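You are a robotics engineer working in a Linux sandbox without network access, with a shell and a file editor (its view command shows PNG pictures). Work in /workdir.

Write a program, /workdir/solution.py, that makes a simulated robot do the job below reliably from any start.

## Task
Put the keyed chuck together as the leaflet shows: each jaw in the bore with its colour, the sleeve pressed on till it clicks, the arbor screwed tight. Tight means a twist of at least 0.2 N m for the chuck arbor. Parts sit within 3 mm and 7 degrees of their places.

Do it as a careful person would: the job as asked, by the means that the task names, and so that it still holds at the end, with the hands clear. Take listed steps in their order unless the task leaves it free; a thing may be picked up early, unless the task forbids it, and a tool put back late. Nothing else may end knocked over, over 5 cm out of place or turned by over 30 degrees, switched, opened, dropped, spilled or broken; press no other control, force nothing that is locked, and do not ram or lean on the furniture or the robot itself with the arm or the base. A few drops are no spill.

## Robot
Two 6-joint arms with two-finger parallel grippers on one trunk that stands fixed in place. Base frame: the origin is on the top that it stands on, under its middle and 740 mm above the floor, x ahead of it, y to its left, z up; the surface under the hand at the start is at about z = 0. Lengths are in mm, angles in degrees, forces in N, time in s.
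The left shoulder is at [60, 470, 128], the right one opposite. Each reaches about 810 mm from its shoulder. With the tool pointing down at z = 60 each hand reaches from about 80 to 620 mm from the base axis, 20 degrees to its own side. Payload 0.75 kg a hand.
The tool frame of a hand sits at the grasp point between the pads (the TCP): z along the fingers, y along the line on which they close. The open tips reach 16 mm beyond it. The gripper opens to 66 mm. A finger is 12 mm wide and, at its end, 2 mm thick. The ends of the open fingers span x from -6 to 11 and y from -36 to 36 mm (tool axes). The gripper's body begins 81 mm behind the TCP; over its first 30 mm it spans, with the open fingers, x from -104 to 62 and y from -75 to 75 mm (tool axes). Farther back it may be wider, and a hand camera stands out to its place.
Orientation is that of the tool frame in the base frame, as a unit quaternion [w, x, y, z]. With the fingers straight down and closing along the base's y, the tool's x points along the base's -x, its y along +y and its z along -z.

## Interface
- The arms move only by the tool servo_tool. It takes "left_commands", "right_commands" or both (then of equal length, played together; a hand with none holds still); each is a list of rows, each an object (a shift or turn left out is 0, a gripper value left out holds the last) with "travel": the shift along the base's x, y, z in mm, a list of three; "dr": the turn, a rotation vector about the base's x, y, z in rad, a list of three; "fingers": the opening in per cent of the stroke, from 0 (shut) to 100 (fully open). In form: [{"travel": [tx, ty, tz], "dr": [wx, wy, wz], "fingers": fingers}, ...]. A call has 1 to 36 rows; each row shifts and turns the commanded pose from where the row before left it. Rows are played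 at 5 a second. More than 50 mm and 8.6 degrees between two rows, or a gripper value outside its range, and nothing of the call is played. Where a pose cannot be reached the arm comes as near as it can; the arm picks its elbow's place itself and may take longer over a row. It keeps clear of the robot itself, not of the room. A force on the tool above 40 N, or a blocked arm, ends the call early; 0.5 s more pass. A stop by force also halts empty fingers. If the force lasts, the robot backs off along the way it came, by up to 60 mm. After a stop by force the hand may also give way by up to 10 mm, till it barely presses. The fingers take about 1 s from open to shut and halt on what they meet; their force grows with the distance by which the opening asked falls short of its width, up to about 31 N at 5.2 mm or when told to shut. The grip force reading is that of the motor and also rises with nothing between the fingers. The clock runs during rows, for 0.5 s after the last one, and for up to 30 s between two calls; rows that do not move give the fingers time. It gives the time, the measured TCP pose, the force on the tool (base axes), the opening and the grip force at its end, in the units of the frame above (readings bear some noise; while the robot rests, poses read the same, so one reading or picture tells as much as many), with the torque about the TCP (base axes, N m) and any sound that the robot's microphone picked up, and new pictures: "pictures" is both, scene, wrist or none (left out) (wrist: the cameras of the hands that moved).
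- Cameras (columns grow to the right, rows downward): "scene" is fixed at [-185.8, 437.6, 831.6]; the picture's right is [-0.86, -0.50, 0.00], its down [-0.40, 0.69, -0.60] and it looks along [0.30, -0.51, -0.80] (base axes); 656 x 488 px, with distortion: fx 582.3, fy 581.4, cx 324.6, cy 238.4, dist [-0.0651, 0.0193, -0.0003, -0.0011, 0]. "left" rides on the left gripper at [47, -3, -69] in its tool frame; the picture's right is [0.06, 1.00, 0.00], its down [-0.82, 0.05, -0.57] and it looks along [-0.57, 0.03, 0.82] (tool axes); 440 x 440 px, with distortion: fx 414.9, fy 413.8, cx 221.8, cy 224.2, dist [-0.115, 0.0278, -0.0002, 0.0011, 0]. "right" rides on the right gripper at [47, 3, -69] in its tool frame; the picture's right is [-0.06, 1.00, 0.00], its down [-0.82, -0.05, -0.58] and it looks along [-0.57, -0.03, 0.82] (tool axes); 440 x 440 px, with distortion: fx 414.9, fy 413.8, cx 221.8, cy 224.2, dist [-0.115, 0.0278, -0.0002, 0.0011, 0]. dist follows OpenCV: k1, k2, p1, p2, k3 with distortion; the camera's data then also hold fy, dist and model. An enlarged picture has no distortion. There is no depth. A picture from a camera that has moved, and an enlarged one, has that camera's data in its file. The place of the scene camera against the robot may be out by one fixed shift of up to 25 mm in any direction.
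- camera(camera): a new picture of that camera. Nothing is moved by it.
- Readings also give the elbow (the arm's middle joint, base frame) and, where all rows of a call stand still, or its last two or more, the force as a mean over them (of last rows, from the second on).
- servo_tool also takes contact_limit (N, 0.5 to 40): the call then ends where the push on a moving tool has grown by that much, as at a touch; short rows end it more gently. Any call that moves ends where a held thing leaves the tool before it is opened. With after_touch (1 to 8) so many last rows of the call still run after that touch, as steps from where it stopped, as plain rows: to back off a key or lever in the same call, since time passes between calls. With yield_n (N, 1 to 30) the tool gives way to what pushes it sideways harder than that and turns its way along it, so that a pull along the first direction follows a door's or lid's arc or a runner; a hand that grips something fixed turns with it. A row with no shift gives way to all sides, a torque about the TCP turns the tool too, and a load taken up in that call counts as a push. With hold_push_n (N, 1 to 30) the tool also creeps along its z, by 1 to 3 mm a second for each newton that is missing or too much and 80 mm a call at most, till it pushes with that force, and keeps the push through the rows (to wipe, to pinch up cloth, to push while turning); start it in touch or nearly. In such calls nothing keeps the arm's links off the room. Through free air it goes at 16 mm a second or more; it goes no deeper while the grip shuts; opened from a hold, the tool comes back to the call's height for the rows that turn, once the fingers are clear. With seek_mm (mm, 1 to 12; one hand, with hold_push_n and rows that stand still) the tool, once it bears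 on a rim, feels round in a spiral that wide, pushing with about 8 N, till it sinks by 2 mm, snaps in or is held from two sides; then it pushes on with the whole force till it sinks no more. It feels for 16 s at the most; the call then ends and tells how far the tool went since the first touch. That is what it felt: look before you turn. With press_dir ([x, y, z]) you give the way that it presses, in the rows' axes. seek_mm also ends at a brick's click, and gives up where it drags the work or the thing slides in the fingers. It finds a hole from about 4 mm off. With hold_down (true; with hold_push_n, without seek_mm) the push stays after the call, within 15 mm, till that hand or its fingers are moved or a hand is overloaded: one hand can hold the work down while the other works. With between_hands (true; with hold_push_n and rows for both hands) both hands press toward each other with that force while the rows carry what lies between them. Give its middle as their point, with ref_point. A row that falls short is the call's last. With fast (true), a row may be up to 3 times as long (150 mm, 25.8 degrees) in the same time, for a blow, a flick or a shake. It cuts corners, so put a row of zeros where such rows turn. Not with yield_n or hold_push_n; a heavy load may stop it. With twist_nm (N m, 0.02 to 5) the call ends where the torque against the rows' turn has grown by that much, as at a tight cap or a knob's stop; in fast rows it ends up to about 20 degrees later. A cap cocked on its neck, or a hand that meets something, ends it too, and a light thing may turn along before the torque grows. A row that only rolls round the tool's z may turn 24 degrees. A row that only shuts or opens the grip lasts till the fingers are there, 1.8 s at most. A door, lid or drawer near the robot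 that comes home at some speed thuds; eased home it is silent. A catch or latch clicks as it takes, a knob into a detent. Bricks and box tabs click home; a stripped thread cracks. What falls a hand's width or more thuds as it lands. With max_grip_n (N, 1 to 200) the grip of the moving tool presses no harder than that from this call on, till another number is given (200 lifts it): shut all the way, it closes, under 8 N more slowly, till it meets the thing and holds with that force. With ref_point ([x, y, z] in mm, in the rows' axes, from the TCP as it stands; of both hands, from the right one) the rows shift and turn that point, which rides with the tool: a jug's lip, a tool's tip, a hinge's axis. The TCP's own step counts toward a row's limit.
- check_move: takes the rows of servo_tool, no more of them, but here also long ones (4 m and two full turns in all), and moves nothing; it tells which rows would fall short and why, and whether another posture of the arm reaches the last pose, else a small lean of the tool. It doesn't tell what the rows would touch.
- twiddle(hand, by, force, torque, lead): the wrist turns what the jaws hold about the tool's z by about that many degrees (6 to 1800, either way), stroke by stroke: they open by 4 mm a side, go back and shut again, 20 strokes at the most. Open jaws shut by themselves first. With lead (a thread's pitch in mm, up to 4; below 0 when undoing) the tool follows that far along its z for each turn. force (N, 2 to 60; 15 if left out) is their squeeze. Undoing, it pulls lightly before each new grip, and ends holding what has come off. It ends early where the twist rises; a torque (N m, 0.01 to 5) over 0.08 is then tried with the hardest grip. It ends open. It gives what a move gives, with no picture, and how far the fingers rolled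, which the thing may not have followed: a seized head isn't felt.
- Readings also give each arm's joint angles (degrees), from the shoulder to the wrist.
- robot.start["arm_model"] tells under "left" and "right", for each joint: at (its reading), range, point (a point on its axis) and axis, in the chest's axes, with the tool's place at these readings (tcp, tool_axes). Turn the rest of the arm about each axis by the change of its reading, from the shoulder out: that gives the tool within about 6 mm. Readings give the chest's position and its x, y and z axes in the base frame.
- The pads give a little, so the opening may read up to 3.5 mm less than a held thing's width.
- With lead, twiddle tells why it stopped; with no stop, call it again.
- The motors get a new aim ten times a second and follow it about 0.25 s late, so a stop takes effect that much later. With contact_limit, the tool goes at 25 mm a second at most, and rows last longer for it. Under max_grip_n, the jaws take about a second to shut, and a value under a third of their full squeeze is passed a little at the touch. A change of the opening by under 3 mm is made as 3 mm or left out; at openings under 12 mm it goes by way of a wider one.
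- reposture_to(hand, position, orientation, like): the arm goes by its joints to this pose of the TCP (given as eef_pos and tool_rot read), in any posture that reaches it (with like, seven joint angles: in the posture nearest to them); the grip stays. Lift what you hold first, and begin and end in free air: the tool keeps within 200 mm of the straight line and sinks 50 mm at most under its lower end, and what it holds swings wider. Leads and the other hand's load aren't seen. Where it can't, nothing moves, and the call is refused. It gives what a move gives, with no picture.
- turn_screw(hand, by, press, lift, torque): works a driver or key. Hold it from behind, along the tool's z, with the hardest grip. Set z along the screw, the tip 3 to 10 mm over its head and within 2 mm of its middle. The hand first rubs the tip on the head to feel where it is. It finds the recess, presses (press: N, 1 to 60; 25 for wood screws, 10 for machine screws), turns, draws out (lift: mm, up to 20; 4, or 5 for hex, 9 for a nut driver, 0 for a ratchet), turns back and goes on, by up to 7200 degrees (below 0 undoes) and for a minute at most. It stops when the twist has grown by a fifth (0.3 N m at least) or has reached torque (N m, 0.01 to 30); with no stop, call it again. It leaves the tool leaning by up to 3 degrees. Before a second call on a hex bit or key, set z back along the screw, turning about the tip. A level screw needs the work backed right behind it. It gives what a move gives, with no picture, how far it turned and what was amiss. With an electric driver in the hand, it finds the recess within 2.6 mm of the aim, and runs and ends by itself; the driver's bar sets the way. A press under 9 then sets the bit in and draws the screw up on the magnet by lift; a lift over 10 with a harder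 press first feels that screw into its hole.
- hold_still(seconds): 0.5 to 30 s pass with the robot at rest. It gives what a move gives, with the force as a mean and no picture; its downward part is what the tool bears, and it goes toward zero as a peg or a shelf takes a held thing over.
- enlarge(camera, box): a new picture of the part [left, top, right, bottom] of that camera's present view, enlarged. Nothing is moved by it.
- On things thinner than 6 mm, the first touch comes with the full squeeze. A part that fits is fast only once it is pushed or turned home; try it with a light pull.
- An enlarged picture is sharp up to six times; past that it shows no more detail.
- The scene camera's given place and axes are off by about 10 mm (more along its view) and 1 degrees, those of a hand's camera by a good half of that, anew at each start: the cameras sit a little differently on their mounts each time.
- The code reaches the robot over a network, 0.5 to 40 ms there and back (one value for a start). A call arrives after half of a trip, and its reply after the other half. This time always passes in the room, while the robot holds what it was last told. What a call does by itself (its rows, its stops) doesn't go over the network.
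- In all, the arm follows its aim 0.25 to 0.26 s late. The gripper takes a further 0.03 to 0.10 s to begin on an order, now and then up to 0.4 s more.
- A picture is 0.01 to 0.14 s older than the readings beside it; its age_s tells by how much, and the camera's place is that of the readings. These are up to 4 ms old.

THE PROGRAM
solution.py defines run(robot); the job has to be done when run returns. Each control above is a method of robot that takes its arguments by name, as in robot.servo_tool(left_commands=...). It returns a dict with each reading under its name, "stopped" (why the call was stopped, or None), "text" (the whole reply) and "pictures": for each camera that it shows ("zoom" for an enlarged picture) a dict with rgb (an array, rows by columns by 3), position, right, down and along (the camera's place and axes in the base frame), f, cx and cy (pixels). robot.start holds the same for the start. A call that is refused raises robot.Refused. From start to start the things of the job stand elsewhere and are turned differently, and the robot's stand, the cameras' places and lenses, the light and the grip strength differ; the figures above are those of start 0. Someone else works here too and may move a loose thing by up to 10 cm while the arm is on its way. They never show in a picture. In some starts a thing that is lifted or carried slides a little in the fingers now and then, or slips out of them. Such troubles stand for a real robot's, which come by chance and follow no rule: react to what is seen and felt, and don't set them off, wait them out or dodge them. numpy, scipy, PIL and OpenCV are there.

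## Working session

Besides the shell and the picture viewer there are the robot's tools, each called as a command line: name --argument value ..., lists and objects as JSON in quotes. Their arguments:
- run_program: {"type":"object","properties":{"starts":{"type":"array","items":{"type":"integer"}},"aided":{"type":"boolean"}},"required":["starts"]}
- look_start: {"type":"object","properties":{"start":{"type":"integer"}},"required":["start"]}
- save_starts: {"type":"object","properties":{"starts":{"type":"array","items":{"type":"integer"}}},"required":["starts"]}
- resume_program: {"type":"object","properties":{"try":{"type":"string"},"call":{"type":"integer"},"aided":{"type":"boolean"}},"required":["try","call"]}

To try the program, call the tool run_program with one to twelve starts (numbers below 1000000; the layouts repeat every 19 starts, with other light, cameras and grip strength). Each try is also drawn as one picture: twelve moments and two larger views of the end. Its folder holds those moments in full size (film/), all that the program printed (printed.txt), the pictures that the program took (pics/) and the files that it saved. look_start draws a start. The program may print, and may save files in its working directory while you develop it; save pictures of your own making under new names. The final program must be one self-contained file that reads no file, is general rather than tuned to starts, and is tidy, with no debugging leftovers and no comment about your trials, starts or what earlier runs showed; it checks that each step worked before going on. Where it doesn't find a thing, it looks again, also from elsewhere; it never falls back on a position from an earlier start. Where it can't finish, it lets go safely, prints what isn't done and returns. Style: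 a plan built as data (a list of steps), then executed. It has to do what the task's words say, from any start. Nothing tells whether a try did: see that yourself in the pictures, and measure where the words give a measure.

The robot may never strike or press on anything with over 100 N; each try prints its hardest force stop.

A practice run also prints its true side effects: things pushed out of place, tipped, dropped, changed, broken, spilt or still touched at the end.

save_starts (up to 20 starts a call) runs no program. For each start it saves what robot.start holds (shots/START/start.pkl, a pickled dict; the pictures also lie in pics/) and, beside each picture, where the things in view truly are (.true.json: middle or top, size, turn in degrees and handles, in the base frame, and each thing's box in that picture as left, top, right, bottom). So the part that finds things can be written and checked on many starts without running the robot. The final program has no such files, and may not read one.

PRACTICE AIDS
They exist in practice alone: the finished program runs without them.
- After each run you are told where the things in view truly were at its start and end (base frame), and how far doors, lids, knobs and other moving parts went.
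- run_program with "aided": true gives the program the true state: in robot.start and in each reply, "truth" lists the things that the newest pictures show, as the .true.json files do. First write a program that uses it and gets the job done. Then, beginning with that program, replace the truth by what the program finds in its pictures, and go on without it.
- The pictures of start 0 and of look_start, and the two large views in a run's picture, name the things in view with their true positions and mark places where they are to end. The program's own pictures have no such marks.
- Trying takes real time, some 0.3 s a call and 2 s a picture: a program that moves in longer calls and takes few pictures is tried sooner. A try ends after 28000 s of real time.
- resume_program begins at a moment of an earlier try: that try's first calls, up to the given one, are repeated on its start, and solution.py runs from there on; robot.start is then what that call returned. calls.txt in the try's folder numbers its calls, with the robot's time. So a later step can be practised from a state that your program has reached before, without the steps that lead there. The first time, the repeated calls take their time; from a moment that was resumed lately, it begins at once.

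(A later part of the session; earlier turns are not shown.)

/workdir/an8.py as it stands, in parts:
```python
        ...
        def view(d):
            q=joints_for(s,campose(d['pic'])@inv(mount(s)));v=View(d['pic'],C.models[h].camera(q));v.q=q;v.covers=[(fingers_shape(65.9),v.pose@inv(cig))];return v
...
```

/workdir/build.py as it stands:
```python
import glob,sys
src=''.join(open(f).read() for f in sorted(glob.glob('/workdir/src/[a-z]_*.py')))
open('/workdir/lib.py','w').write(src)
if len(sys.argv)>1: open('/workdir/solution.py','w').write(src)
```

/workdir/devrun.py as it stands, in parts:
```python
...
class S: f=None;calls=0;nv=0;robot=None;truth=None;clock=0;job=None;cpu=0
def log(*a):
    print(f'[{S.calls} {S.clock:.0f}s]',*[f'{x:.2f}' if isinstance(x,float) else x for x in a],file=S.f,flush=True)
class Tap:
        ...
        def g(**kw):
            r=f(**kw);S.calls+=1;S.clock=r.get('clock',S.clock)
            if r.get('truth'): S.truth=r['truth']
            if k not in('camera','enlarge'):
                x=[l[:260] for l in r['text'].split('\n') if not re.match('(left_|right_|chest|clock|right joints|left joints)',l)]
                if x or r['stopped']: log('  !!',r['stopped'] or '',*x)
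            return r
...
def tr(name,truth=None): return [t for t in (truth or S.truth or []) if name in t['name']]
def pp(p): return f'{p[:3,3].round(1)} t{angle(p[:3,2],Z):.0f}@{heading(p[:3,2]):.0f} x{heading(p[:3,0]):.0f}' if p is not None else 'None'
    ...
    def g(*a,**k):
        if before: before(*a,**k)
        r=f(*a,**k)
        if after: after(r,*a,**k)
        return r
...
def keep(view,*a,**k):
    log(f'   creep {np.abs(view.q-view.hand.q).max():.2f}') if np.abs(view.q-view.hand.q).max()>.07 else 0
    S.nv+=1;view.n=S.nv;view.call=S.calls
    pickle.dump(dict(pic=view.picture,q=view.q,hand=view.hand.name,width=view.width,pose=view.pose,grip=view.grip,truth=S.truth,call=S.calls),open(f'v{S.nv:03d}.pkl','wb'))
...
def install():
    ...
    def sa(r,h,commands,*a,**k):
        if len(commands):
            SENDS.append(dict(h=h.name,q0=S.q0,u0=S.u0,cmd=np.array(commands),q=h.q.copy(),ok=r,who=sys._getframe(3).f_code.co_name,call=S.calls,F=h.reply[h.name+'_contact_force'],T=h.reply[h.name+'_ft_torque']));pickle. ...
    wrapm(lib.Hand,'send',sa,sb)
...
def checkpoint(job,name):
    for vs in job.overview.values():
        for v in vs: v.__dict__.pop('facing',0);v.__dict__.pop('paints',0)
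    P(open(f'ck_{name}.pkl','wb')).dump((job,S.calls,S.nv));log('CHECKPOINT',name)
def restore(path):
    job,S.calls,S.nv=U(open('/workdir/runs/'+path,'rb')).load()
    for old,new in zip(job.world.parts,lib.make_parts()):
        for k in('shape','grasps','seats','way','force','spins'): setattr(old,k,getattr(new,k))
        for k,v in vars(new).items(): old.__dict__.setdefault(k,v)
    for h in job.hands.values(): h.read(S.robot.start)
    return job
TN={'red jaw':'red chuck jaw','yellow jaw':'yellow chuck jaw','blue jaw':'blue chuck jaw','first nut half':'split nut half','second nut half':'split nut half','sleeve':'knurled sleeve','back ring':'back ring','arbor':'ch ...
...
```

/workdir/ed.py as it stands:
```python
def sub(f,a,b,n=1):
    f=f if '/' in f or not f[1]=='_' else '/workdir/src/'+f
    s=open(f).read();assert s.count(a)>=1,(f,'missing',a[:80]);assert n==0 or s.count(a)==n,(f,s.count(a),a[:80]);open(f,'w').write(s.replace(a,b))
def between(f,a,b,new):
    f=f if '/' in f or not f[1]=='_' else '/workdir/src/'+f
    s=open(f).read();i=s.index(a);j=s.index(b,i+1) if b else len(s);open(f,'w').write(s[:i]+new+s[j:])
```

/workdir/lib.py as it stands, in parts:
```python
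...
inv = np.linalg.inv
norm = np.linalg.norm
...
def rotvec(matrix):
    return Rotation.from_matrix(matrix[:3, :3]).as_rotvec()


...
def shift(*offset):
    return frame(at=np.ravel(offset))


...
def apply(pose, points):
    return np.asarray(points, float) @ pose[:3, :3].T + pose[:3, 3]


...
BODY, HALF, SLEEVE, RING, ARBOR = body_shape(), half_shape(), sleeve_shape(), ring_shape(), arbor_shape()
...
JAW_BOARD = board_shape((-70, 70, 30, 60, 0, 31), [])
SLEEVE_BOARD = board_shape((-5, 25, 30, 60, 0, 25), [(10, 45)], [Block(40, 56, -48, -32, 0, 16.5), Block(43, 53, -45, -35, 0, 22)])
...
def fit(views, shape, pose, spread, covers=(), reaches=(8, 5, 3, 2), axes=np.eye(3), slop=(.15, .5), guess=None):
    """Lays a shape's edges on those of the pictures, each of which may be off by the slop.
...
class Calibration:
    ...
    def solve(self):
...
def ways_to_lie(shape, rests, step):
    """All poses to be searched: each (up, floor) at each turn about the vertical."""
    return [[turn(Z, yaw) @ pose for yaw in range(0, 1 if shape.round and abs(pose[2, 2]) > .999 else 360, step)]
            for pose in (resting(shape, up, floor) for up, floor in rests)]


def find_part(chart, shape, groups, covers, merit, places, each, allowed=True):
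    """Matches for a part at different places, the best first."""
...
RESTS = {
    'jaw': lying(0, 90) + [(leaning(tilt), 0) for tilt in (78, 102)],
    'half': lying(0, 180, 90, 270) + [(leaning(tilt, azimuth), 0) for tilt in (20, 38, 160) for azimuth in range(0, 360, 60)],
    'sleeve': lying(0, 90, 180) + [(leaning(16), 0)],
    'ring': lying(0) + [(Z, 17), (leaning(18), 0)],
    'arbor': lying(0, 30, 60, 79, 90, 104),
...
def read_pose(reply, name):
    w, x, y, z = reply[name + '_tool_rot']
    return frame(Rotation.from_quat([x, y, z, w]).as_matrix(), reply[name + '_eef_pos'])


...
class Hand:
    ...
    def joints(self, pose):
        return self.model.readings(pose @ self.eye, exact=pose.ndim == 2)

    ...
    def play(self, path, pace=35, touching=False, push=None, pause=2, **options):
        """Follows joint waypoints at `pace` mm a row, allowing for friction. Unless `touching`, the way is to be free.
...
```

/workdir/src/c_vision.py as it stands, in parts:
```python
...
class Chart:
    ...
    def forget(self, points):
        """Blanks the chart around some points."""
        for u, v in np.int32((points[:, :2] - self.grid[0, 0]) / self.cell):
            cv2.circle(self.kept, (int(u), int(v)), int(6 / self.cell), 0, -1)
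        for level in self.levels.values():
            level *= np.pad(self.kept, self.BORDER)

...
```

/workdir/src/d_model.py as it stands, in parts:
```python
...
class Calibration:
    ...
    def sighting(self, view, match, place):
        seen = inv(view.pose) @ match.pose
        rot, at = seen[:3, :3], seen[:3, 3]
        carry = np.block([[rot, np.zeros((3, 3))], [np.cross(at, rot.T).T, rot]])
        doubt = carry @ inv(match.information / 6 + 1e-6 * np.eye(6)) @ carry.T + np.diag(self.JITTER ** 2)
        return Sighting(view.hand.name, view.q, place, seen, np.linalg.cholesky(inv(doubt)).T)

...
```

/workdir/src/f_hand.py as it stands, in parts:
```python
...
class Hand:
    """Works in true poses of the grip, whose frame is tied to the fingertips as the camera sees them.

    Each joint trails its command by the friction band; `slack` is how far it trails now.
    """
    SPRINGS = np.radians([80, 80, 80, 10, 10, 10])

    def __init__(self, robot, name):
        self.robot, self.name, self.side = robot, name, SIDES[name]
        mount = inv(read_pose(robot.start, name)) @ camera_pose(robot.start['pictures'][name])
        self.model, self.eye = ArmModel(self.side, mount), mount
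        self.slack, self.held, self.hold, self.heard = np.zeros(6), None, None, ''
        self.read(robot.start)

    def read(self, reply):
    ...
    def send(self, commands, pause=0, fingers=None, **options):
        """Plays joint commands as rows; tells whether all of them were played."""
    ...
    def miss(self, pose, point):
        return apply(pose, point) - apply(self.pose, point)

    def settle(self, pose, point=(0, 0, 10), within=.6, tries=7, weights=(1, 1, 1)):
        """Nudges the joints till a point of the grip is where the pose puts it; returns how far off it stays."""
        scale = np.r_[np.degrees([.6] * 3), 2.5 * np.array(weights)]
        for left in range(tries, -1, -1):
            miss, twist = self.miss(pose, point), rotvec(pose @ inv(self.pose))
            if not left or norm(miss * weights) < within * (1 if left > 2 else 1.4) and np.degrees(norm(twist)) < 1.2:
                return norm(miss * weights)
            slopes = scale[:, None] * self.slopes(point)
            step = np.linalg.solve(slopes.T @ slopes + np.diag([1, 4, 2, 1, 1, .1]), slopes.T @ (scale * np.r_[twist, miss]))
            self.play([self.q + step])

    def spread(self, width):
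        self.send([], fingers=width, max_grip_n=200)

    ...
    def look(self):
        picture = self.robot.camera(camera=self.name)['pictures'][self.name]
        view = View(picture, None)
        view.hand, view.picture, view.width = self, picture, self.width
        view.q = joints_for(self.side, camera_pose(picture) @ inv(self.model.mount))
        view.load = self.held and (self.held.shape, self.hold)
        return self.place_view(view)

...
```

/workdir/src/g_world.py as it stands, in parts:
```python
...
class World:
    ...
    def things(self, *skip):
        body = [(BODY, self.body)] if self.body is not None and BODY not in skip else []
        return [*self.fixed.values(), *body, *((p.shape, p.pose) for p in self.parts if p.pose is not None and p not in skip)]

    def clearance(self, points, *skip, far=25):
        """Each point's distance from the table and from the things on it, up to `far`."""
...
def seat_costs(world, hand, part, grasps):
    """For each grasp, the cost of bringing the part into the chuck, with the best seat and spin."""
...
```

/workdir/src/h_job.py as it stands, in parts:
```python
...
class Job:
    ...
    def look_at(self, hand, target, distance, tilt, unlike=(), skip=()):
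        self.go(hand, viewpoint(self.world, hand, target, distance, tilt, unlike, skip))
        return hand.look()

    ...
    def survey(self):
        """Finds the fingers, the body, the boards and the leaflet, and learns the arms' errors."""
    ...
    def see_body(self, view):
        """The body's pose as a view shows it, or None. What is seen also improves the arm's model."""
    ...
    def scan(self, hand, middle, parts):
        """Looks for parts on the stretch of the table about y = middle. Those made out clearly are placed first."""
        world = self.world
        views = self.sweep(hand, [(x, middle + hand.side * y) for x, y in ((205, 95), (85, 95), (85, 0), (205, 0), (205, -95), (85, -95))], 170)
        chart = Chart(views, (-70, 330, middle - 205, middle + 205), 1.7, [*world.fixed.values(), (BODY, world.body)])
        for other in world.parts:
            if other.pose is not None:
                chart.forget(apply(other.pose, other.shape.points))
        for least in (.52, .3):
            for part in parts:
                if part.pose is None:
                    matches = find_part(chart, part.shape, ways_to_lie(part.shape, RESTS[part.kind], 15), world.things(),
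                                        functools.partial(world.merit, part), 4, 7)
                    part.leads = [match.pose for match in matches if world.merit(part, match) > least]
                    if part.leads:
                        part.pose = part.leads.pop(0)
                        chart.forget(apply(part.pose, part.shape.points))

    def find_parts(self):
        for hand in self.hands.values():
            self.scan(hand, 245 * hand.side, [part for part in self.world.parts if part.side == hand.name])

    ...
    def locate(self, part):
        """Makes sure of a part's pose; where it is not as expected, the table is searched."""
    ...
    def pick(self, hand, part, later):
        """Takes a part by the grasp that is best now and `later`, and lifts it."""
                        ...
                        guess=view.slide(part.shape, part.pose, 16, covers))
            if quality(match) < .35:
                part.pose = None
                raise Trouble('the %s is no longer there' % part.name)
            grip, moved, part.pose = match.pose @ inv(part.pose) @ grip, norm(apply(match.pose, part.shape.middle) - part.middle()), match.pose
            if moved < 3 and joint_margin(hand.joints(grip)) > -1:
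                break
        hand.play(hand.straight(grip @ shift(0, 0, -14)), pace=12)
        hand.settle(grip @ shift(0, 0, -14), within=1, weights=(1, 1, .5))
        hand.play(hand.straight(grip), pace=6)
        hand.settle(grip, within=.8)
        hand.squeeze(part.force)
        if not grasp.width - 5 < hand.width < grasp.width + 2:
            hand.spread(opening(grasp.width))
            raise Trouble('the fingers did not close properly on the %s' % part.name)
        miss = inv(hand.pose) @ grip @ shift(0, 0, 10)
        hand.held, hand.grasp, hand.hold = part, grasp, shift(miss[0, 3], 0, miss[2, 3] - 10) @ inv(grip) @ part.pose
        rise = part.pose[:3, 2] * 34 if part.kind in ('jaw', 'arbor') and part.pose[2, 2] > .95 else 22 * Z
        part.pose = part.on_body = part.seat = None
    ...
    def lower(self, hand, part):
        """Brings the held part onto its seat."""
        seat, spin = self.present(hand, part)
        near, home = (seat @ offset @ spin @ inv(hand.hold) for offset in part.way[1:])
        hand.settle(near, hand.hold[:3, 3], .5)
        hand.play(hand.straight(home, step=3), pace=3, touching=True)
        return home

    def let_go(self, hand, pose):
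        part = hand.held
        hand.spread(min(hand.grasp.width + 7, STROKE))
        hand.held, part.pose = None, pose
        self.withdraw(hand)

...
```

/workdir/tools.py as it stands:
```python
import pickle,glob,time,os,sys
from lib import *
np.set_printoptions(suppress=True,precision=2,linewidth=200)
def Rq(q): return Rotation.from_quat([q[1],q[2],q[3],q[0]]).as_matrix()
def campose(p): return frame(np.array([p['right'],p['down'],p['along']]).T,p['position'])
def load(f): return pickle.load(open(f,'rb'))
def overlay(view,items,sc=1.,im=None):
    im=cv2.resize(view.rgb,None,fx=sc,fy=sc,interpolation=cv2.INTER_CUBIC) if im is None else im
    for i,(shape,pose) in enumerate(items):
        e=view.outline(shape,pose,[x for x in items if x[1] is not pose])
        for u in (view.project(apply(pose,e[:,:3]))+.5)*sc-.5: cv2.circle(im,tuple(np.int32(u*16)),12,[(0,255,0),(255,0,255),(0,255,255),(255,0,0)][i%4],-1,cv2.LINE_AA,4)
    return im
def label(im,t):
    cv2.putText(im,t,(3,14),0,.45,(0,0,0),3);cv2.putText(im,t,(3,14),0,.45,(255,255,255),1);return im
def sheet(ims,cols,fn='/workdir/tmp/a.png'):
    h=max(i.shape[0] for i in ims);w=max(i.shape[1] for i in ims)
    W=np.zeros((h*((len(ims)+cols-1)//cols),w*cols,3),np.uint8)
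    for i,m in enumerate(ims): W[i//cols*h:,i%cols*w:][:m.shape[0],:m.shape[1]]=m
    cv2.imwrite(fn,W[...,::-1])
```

```bash
cd /workdir
python - <<'E'
from ed import *
sub('devrun.py',"""    log(f'   creep {np.abs(view.q-view.hand.q).max():.2f}') if np.abs(view.q-view.hand.q).max()>.07 else 0\n""","")
between('f_hand.py','    def settle(','    def spread','''    def settle(self, pose, point=(0, 0, 10), within=.6, tries=9, weights=(1, 1, .5)):
        """Nudges the joints till a point of the grip is where the pose puts it; returns how far off it stays.

        A joint that moves at all slips by a little more or less than asked, so as few are moved as will do.
        """
        scale = np.r_[np.degrees([.45] * 3), weights]
        for left in range(tries, -1, -1):
            error = scale * np.r_[rotvec(pose @ inv(self.pose)), self.miss(pose, point)]
            if not left or norm(error[3:]) < within * (1 if left > 3 else 1.5) and norm(error[:3]) < .75:
                return norm(error[3:])
            options, slopes = [], scale[:, None] * self.slopes(point)
            for moved in itertools.islice(itertools.product((0, 1), repeat=6), 1, None):
                some = slopes * moved
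                step = np.linalg.solve(some.T @ some + .03 * np.eye(6), some.T @ error)
                options.append((np.sum((error - some @ step) ** 2) + np.sum((some * self.SLIP) ** 2), step.tolist()))
            step = np.array(min(options)[1])
            band = self.band(self.q)
            self.send([self.q + np.where(step, step + np.sign(step) * band, self.slack)], 1)
            self.slack = np.where(step, np.clip(self.slack, -1.5 * band, 1.5 * band), self.slack)

''')
sub('f_hand.py',"    SPRINGS = np.radians([80, 80, 80, 10, 10, 10])\n","    SPRINGS, SLIP = np.radians([80, 80, 80, 10, 10, 10]), np.array([.12, .18, .14, .13, .12, .2])\n")
sub('g_world.py','''        return [*self.fixed.values(), *body, *((p.shape, p.pose) for p in self.parts if p.pose is not None and p not in skip)]
''','''        fixed = [thing for thing in self.fixed.values() if thing[0] not in skip]
        return [*fixed, *body, *((p.shape, p.pose) for p in self.parts if p.pose is not None and p not in skip)]

    def holders(self, part):
        """The poses in which a part stands in the holes, or on the peg, of the boards."""
        spots = {'jaw': [('left board', (x, 45, 9)) for x in (-55, 0, 55)], 'ring': [('right board', (48, -40, 17))],
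                 'arbor': [('right board', (10, 45, 11))]}
        return [self.fixed[board][1] @ shift(spot) for board, spot in spots.get(part.kind, ())]
''')
between('h_job.py','        for least in (.52, .3):','    def find_parts','''        allowed = world.clearance(np.dstack([chart.grid, np.full(chart.grid.shape[:2], 12)]), JAW_BOARD, SLEEVE_BOARD, *world.parts) > 6
        for least in (.52, .3):
            for part in parts:
                if part.pose is None:
                    merit = functools.partial(world.merit, part)
                    matches = find_part(chart, part.shape, ways_to_lie(part.shape, RESTS[part.kind], 15), world.things(), merit, 4, 7, allowed)
                    matches += [fit(views, part.shape, pose, (3, 2), world.things(), (5, 3, 2)) for pose in world.holders(part)]
                    part.leads = [match.pose for match in sorted(matches, key=merit, reverse=True) if merit(match) > least]
                    if part.leads:
                        part.pose = part.leads.pop(0)
                        chart.forget(apply(part.pose, part.shape.points))

''')
sub('h_job.py',"hand.settle(grip @ shift(0, 0, -14), within=1, weights=(1, 1, .5))","hand.settle(grip @ shift(0, 0, -14), within=1.2)")
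sub('h_job.py',"hand.settle(grip, within=.8)","hand.settle(grip, within=.9, weights=(1, 1, 1))")
E
python build.py; cat > solution.py <<'E'
import sys; sys.path.insert(0,'/workdir')
from devrun import *
@guard
def run(robot):
    job=Job(robot);job.survey();job.find_parts();checkpoint(job,'survey');w=job.world
    for p in w.parts: log(p.name,pp(p.pose),tr(TN[p.name],S.truth0))
    for part in w.parts[:5]:
        hand=job.hands['left']
        for k in range(3):
          try:
            job.locate(part)
            job.pick(hand,part,seat_costs(w,hand,part,part.grasps)[0]+[g.cost for g in part.grasps]);break
          except Trouble: pass
        checkpoint(job,part.name.split()[0]+'_held')
        if 'second' in part.name: part.way[-1]=shift(4.5,0,1.5)
        home=job.lower(hand,part);log('home miss',hand.miss(home,hand.hold[:3,3]))
        if part.kind=='half': hand.look()
        job.let_go(hand,w.body@part.seat);part.on_body=part.seat
        if part.kind=='half': v=job.look_at(hand,apply(w.body,70*Z),150,12,(),[BODY]);job.see_body(v);log(tr(TN[part.name]),pp(part.pose))
        checkpoint(job,part.name.split()[0])
E
```

```text
(no output)
```

run_program --starts '[12]' --aided true

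```text
start 12: the program ran to its end; ended at 236 s after 130 calls; force stops 0; side effects: ck yellow is still touched; picture: runs/020_start12/film.png
truly, at the start (base frame, mm): chuck body on its stand middle [188.0, 10.0, 50.0], turned -9.0 degrees; red chuck jaw middle [210.0, 253.0, 36.0], turned -83.0 degrees; yellow chuck jaw middle [217.0, 198.0, 36.0], turned -83.0 degrees; blue chuck jaw middle [223.0, 143.0, 36.0], turned -83.0 degrees; split nut half middle [98.0, 167.0, 14.0], turned -23.0 degrees; split nut half middle [131.0, 289.0, 11.0], turned 112.0 degrees; back ring middle [116.0, -224.0, 20.0], turned -92.0 degrees; knurled sleeve middle [175.0, -118.0, 28.0], turned 173.0 degrees; chuck arbor middle [216.0, -288.0, 14.0], turned -97.0 degrees; chuck leaflet middle [401.0, -13.0, 133.0], turned -92.0 degrees; jaw board middle [172.0, 193.0, 16.0], turned -83.0 degrees; sleeve board middle [158.0, -178.0, 13.0], turned -92.0 degrees
truly, at the end (base frame, mm): chuck body on its stand middle [188.0, 10.0, 50.0], turned -9.0 degrees; red chuck jaw middle [189.0, 22.0, 56.0], turned -74.0 degrees; yellow chuck jaw middle [162.0, -2.0, 136.0], turned 26.0 degrees; blue chuck jaw middle [223.0, 144.0, 36.0], turned -83.0 degrees; split nut half middle [98.0, 167.0, 14.0], turned -23.0 degrees; split nut half middle [130.0, 289.0, 11.0], turned 111.0 degrees; back ring middle [116.0, -224.0, 20.0], turned -92.0 degrees; knurled sleeve middle [175.0, -118.0, 28.0], turned 173.0 degrees; chuck arbor middle [216.0, -288.0, 14.0], turned -97.0 degrees; sleeve board middle [158.0, -178.0, 13.0], turned -92.0 degrees; chuck leaflet middle [401.0, -13.0, 133.0], turned -92.0 degrees; jaw board middle [172.0, 193.0, 16.0], turned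 -83.0 degrees
, np.linalg.cholesky(inv(doubt)).T)
                                                         ~~~~~~~~~~~~~~~~~~^^^^^^^^^^^^
    r = gufunc(a, signature=signature)
    raise LinAlgError("Matrix is not positive definite")
numpy.linalg.LinAlgError: Matrix is not positive definite
```

```bash
cd /workdir; W=170 ./o | grep -v 'fit see_hold\|fit pick' | tail -120
```

```text
runs/020_start12
[0 0s] survey cpu1
[12 17s] fingers 0.91 [-0.13 -0.18 -0.27 -3.18  3.37 -5.74]
[12 17s] measure left cpu1
[12 17s]    find_body 5 0.83 [171.1  -4.7  -3.5] t4@43 x-10
[12 17s]    new place 0 [171.1  -4.7  -3.5] t4@43 x-10
[12 17s] flat LEAFLET 0.67 [404.7   9.9  -0. ] t0@-92 x-91
[20 31s] find_board left cpu4
[20 31s] flat JAW_BOARD 0.83 [176.5 198.6   1.5] t0@-101 x-82
[20 31s]    new place 1 [176.5 198.6   1.5] t0@-101 x-82
[32 52s] fingers 0.90 [-0.04 -0.16  0.34 -8.57 -3.39  2.88]
[32 52s] measure right cpu6
[32 52s]    find_body 14 0.80 [163.6  18.7  10.8] t5@-23 x-11
[32 52s]    new place 2 [163.6  18.7  10.8] t5@-23 x-11
[32 52s] flat LEAFLET 0.59 [412.4 -10.3   1.5] t0@34 x-90
[40 70s] find_board right cpu9
[40 70s] flat SLEEVE_BOARD 0.90 [ 165.3 -185.5    2.6] t0@154 x-94
[40 70s]    new place 3 [ 165.3 -185.5    2.6] t0@154 x-94
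[46 85s] flat LEAFLET 0.92 [401.3 -14.3  -0.4] t0@70 x-92
[46 85s] find_parts cpu12
[46 85s] scan left   cpu12
[59 100s]    found JAW 0.64 [211. 253.  35.] t3; 0.41 [ 87. 120.   7.] t90; 0.24 [149. 122.   5.] t79;
[59 100s]    fit scan JAW v[21, 22, 23, 24, 25, 26] sh0.80 p0.82 n145 d[ 0.5 -0.   0.2] r[ 0.  -0.3 -0. ]
[59 100s]    fit scan JAW v[21, 22, 23, 24, 25, 26] sh0.69 p-0.19 n175 d[-0.  -0.5  1.1] r[ 0.3 -0.1  0. ]
[59 100s]    fit scan JAW v[21, 22, 23, 24, 25, 26] sh0.76 p-0.16 n84 d[-0.3 -0.7  0.2] r[-0.2 -0.8 -0.1]
[59 100s]    found JAW 0.22 [133. 274.   7.] t76; 0.19 [108. 289.   5.] t76; 0.17 [138. 313.   8.] t99;
[59 100s]    fit scan JAW v[21, 22, 23, 24, 25, 26] sh0.80 p-0.22 n145 d[ 0.5 -0.   0.2] r[-0.1 -0.3  0. ]
[59 100s]    fit scan JAW v[21, 22, 23, 24, 25, 26] sh0.69 p0.55 n175 d[-0.  -0.5  1.1] r[ 0.3 -0.1  0. ]
[59 100s]    fit scan JAW v[21, 22, 23, 24, 25, 26] sh0.76 p-0.16 n84 d[-0.3 -0.7  0.2] r[-0.2 -0.8 -0.1]
[59 100s]    found JAW 0.63 [221. 143.  39.] t1; 0.41 [ 87. 120.   7.] t90; 0.24 [149. 122.   5.] t79;
[59 100s]    fit scan JAW v[21, 22, 23, 24, 25, 26] sh0.80 p-0.22 n145 d[ 0.5 -0.   0.2] r[-0.1 -0.3  0. ]
[59 100s]    fit scan JAW v[21, 22, 23, 24, 25, 26] sh0.73 p-0.10 n141 d[ 0.  -0.2  0.7] r[0.2 0.1 0. ]
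[59 100s]    fit scan JAW v[21, 22, 23, 24, 25, 26] sh0.76 p0.62 n84 d[-0.3 -0.7  0.2] r[-0.2 -0.8 -0.1]
[59 100s]    found HALF 0.63 [129. 290.  11.] t37; 0.57 [ 96. 167.   5.] t174; 0.25 [141. 289.  11.] t39;
[59 100s]    found HALF 0.57 [ 96. 167.   5.] t174; 0.21 [250. 288.   9.] t15; 0.20 [215. 262.   7.] t17;
[59 100s] scan right   cpu36
[72 136s]    found SLEEVE 0.72 [ 173. -120.   30.] t0; 0.11 [ 279. -140.   35.] t92; 0.10 [ 282. -192.   28.] t90;
[72 136s]    found RING 0.59 [ 114. -227.   21.] t2; 0.18 [ 207. -195.   14.] t4; 0.17 [ 242. -270.    4.] t22;
[72 136s]    fit scan RING v[27, 28, 29, 30, 31, 32] sh0.77 p0.44 n812 d[-0.3  0.   1.1] r[ 0.1 -1.5  0. ]
[72 136s]    found ARBOR 0.51 [ 215. -291.   15.] t88; 0.39 [ 213. -312.   14.] t97; 0.28 [ 291. -154.   20.] t110;
[72 136s]    fit scan ARBOR v[27, 28, 29, 30, 31, 32] sh0.13 p0.10 n434 d[ 1.5 -0.6 -0.9] r[-0.9 -1.2 -0. ]
[72 136s]    found ARBOR 0.51 [ 215. -291.   15.] t88; 0.39 [ 213. -312.   14.] t97; 0.28 [ 291. -154.   20.] t110;
[72 136s]    fit scan ARBOR v[27, 28, 29, 30, 31, 32] sh0.13 p0.10 n434 d[ 1.5 -0.6 -0.9] r[-0.9 -1.2 -0. ]
[72 136s] CHECKPOINT survey
[72 136s] red jaw [209.7 253.4   9.2] t0@-176 x-83 [{'name': 'red chuck jaw', 'centre': [210.0, 253.0, 36.0], 'size': [9.0, 9.0, 54.0], 'yaw': -83.0, 'tilt': 0, 'foot_top
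[72 136s] yellow jaw [215.6 198.5  10.1] t0@-105 x-83 [{'name': 'yellow chuck jaw', 'centre': [217.0, 198.0, 36.0], 'size': [9.0, 9.0, 54.0], 'yaw': -83.0, 'tilt': 0, 'fo
[72 136s] blue jaw [222.2 143.5   9.2] t1@165 x-83 [{'name': 'blue chuck jaw', 'centre': [223.0, 143.0, 36.0], 'size': [9.0, 9.0, 54.0], 'yaw': -83.0, 'tilt': 0, 'foot_to
[72 136s] first nut half [133.1 277.5  14.4] t37@97 x113 [{'name': 'split nut half', 'centre': [98.0, 167.0, 14.0], 'size': [24.0, 49.0, 10.0], 'yaw': -23.0, 'tilt': 0, '
[72 136s] second nut half [ 84.9 171.8  11.5] t174@159 x-23 [{'name': 'split nut half', 'centre': [98.0, 167.0, 14.0], 'size': [24.0, 49.0, 10.0], 'yaw': -23.0, 'tilt': 0
[72 136s] sleeve [ 173.2 -119.9   10.6] t0@-8 x1 [{'name': 'knurled sleeve', 'centre': [175.0, -118.0, 28.0], 'size': [55.0, 55.0, 39.0], 'yaw': 173.0, 'tilt': 0, 'foot_t
[72 136s] back ring [ 113.7 -226.7   18.2] t2@-168 x-4 [{'name': 'back ring', 'centre': [116.0, -224.0, 20.0], 'size': [32.0, 32.0, 5.0], 'yaw': -92.0, 'tilt': 0, 'foot_t
[72 136s] arbor [ 211.5 -324.    13.3] t88@85 x-148 [{'name': 'chuck arbor', 'centre': [216.0, -288.0, 14.0], 'size': [25.0, 25.0, 66.0], 'yaw': -97.0, 'tilt': 86, 'foot_
[72 136s] locate red jaw cpu50
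[72 136s] examine left red jaw cpu50
[77 159s]    found JAW 0.63 [210. 252.  34.] t2;
[77 159s] pick left red jaw  cpu52
[82 167s]    settle [-1.2  0.3 -1.1] -> [0.4 0.5 0.8] 0.1deg in 1
[85 171s]    settle [ 1.3 -1.   0. ] -> [-0.2  0.4  0.5] 0.3deg in 2
[86 172s]    squeezed 8.10 29.90 [209.4 254.5  65.9] lean2@102 y-15 q [ 54. -11. 134.   5.  53. -52.]
[88 174s] CHECKPOINT red_held
[88 174s] lower left red jaw cpu53
[88 174s] present left red jaw cpu53
[92 180s]    settle [-0.   2.  -1.5] -> [-0.1 -0.5 -0.1] 0.4deg in 1
[101 188s]    settle [-1.2 -2.8 -1. ] -> [-0.2 -1.   1.8] 0.5deg in 7
[109 195s]    settle [-0.7 -1.5  2.1] -> [ 0.6 -0.2  0.9] 0.9deg in 7
[110 198s] home miss [-1.75 -0.79 -1.04]
[110 198s] let_go left  cpu54
[112 200s] CHECKPOINT red
[112 200s] locate yellow jaw cpu54
[112 200s] examine left yellow jaw cpu54
[116 206s]    found JAW 0.52 [215. 200.  36.] t1;
[116 206s]    found JAW 0.52 [215. 200.  36.] t1; 0.38 [224. 199.  34.] t2;
[116 206s] pick left yellow jaw  cpu56
[122 221s]    settle [ 0.8 -1.1  0.9] -> [ 0.   0.7 -0. ] 0.8deg in 2
[124 223s]    settle [-0.3  2.  -3.1] -> [-0.4 -0.2  0.6] 0.7deg in 1
[125 224s]    squeezed 8.10 29.40 [215.9 195.8  66.8] lean29@-93 y176 q [ 66.  16. 106.  -9.  85. 156.]
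[127 226s] CHECKPOINT yellow_held
[127 226s] lower left yellow jaw cpu58
[127 226s] present left yellow jaw cpu58
[130 236s] Traceback (most recent call last):
  File "/workdir/devrun.py", line 106, in run
    try: f(begin(robot))
         ~^^^^^^^^^^^^^^
  File "solution.py", line 16, in run
    home=job.lower(hand,part);log('home miss',hand.miss(home,hand.hold[:3,3]))
  File "/workdir/devrun.py", line 29, in g
    r=f(*a,**k)
  File "/workdir/lib.py", line 1464, in lower
    seat, spin = self.present(hand, part)
                 ~~~~~~~~~~~~^^^^^^^^^^^^
  File "/workdir/devrun.py", line 29, in g
    r=f(*a,**k)
  File "/workdir/lib.py", line 1454, in present
    body = self.see_body(view)
  File "/workdir/lib.py", line 1325, in see_body
    if self.place is None or calibration.surprise(calibration.sighting(view, match, self.place)) > 9:
                                                  ~~~~~~~~~~~~~~~~~~~~^^^^^^^^^^^^^^^^^^^^^^^^^
  File "/workdir/lib.py", line 721, in sighting
    return Sighting(view.hand.name, view.q, place, seen, np.linalg.cholesky(inv(doubt)).T)
                                                         ~~~~~~~~~~~~~~~~~~^^^^^^^^^^^^
    r = gufunc(a, signature=signature)
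    raise LinAlgError("Matrix is not positive definite")
numpy.linalg.LinAlgError: Matrix is not positive definite

[130 236s] end real 160.25 cpu 58.51
```

```bash
cd /workdir; tail -22 runs/020_start12/out.txt | head -4; ls runs/020_start12 | tail -5; cat > an13.py <<'E'
from tools import *
S=load(glob.glob('runs/'+sys.argv[1]+'*/sends.pkl')[0]);a,b=int(sys.argv[2]),int(sys.argv[3])
for s in S:
    if a<=s['call']<=b: print(s['call'],s['who'][:7],len(s['cmd']),'dcmd',(s['cmd'][-1]-s['q0']-s['u0']).round(2),'dq',(s['q']-s['q0']).round(2),'u0',s['u0'].round(2),'F',s['F'])
E
python an13.py 020 90 110
```

```text
  File "/workdir/devrun.py", line 29, in g
    r=f(*a,**k)
  File "/workdir/lib.py", line 1464, in lower
    seat, spin = self.present(hand, part)
v040.pkl
v041.pkl
v042.pkl
v043.pkl
v044.pkl
91 present 5 dcmd [-0.72  0.83  6.32  2.03 -7.42 -1.52] dq [-0.34  0.95  5.85  1.81 -7.28 -1.16] u0 [ 0.1   0.59  0.22  0.1  -0.12 -0.1 ] F [0.7, -1.3, 4.6]
92 g 1 dcmd [ 0.    0.   -0.   -0.43  0.66 -0.  ] dq [-0.09  0.03  0.15 -0.08  0.33 -0.04] u0 [-0.1   0.46  0.22  0.1  -0.12 -0.1 ] F [-0.9, 0.4, 1.4]
94 present 2 dcmd [ 0.26  1.67  0.32  1.36 -2.79 -0.67] dq [ 0.11  1.21  0.3   0.61 -2.12 -0.16] u0 [-0.01  0.43  0.07 -0.15  0.18 -0.06] F [-1.9, 7.6, 5.8]
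95 g 1 dcmd [-0.    0.22  0.    0.63 -0.5  -0.52] dq [ 0.08  0.44  0.15  0.87 -1.2  -0.81] u0 [ 0.1   0.6   0.08  0.1  -0.12 -0.1 ] F [0.4, -1.3, 5.3]
96 g 1 dcmd [ 0.   -1.32  0.   -0.41  0.39  0.33] dq [ 0.03  0.04 -0.08 -0.08  0.28  0.09] u0 [ 0.02  0.38 -0.07 -0.14  0.18  0.15] F [4.7, -14.2, -1.4]
97 g 1 dcmd [ 0.   -0.03  0.   -0.38  0.21  0.29] dq [ 0.19 -0.14  0.12 -0.46 -0.03  0.31] u0 [-0.01 -0.9   0.02 -0.15  0.18  0.15] F [3.0, -11.1, -3.9]
98 g 1 dcmd [ 0.   -0.04  0.   -0.37 -0.    0.56] dq [-0.06  0.03 -0.05 -0.18  0.38  0.39] u0 [-0.2  -0.79 -0.1  -0.06  0.18  0.13] F [3.2, -11.1, -2.0]
99 g 1 dcmd [ 0.  -0.   0.  -0.  -0.1 -0. ] dq [-0.01 -0.02  0.01 -0.    0.01 -0.  ] u0 [-0.14 -0.86 -0.05 -0.15 -0.2   0.15] F [1.6, -6.5, -4.1]
100 g 1 dcmd [ 0.   -0.01  0.    0.   -0.14  0.  ] dq [ 0.01 -0.03  0.01 -0.    0.02  0.01] u0 [-0.13 -0.84 -0.06 -0.15 -0.18  0.15] F [-0.9, -0.9, -4.5]
101 g 1 dcmd [ 0.   -0.01  0.    0.   -0.18  0.  ] dq [-0.01 -0.   -0.03 -0.18 -0.07  0.22] u0 [-0.14 -0.81 -0.08 -0.15 -0.18  0.14] F [4.4, -11.1, -0.6]
103 g 1 dcmd [ 0.    0.    0.    0.42 -0.12 -0.39] dq [-0.08 -0.   -0.    0.13 -0.1  -0.3 ] u0 [-0.13 -0.82 -0.05  0.03 -0.18 -0.09] F [4.5, -12.7, -0.4]
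104 g 1 dcmd [ 0.   -0.01  0.    0.32  0.   -0.29] dq [-0.02 -0.1   0.17  0.18 -0.36  0.03] u0 [-0.06 -0.81 -0.04  0.15 -0.18 -0.15] F [5.4, -11.2, 0.8]
105 g 1 dcmd [ 0.    0.    0.    0.21  0.   -0.22] dq [ 0.    0.   -0.06  0.49  0.23 -0.58] u0 [-0.04 -0.72 -0.21  0.15  0.18 -0.15] F [-0.4, -1.8, -3.2]
106 g 1 dcmd [ 0.   -0.09  0.   -0.23  0.   -0.  ] dq [ 0.01  0.   -0.04 -0.12  0.08 -0.09] u0 [-0.05 -0.72 -0.15 -0.13 -0.06  0.15] F [4.2, -8.1, -0.6]
107 g 1 dcmd [ 0.    0.    0.   -0.   -0.15  0.  ] dq [-0.01  0.   -0.02  0.    0.02 -0.01] u0 [-0.05 -0.81 -0.11 -0.15 -0.14  0.24] F [2.9, -7.1, -1.3]
108 g 1 dcmd [ 0.   0.   0.   0.  -0.1  0. ] dq [-0.05 -0.08  0.12  0.13 -0.17 -0.22] u0 [-0.04 -0.81 -0.09 -0.15 -0.18  0.25] F [2.7, -6.2, -1.0]
109 g 1 dcmd [ 0.    0.    0.    0.   -0.13  0.  ] dq [ 0.07 -0.05  0.05 -0.17 -0.09  0.13] u0 [ 0.01 -0.73 -0.21 -0.28 -0.11  0.47] F [3.3, -5.8, -1.5]
110 lower 8 dcmd [-0.25  3.63  1.27  1.5  -2.8  -1.38] dq [-0.49  2.25  0.73  1.39 -2.62 -1.55] u0 [-0.06 -0.68 -0.26 -0.11 -0.15  0.34] F [1.5, -0.5, 11.9]
```

```bash
cd /workdir; python - <<'E'
from ed import *
sub('devrun.py',"F=h.reply[h.name+'_contact_force'],","J=np.delete(h.reply[h.name+'_joint angles'],2),P=lib.read_pose(h.reply,h.name),F=h.reply[h.name+'_contact_force'],")
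sub('d_model.py',"doubt = carry @ inv(match.information / 6 + 1e-6 * np.eye(6)) @ carry.T + np.diag(self.JITTER ** 2)","doubt = carry @ inv(match.information / 6 + np.diag([10, 10, 10, 1e-3, 1e-3, 1e-3])) @ carry.T + np.diag(self.JITTER ** 2)")
E
python build.py; cat > solution.py <<'E'
import sys; sys.path.insert(0,'/workdir')
from devrun import *
@guard
def run(robot):
    job=restore('020_start12/ck_red.pkl');h=job.hands['left']
    h.play([h.joints(shift(0,0,40)@h.pose)])
    for j in (3,4,0,1,2):
        for d in [.1]*10+[-.1]*12:
            h.send([h.q+h.slack+np.eye(6)[j]*d*(1.5 if j==1 else 1)],1)
E
```

```text
(no output)
```

resume_program --try "020_start12" --call 112

```text
start 12: the program ran to its end; ended at 306 s after 111 calls; force stops 0; side effects: none; picture: runs/021_start12/film.png
truly, at the start (base frame, mm): chuck body on its stand middle [188.0, 10.0, 50.0], turned -9.0 degrees; red chuck jaw middle [210.0, 253.0, 36.0], turned -83.0 degrees; yellow chuck jaw middle [217.0, 198.0, 36.0], turned -83.0 degrees; blue chuck jaw middle [223.0, 143.0, 36.0], turned -83.0 degrees; split nut half middle [98.0, 167.0, 14.0], turned -23.0 degrees; split nut half middle [131.0, 289.0, 11.0], turned 112.0 degrees; back ring middle [116.0, -224.0, 20.0], turned -92.0 degrees; knurled sleeve middle [175.0, -118.0, 28.0], turned 173.0 degrees; chuck arbor middle [216.0, -288.0, 14.0], turned -97.0 degrees; chuck leaflet middle [401.0, -13.0, 133.0], turned -92.0 degrees; jaw board middle [172.0, 193.0, 16.0], turned -83.0 degrees; sleeve board middle [158.0, -178.0, 13.0], turned -92.0 degrees
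truly, at the end (base frame, mm): chuck body on its stand middle [188.0, 10.0, 50.0], turned -9.0 degrees; red chuck jaw middle [189.0, 22.0, 56.0], turned -74.0 degrees; yellow chuck jaw middle [217.0, 198.0, 36.0], turned -83.0 degrees; blue chuck jaw middle [223.0, 143.0, 36.0], turned -83.0 degrees; split nut half middle [98.0, 167.0, 14.0], turned -23.0 degrees; split nut half middle [131.0, 289.0, 11.0], turned 112.0 degrees; back ring middle [116.0, -224.0, 20.0], turned -92.0 degrees; knurled sleeve middle [175.0, -118.0, 28.0], turned 173.0 degrees; chuck arbor middle [216.0, -288.0, 14.0], turned -97.0 degrees; chuck leaflet middle [401.0, -13.0, 133.0], turned -92.0 degrees; jaw board middle [172.0, 193.0, 16.0], turned -83.0 degrees; sleeve board middle [158.0, -178.0, 13.0], turned -92.0 degrees
```

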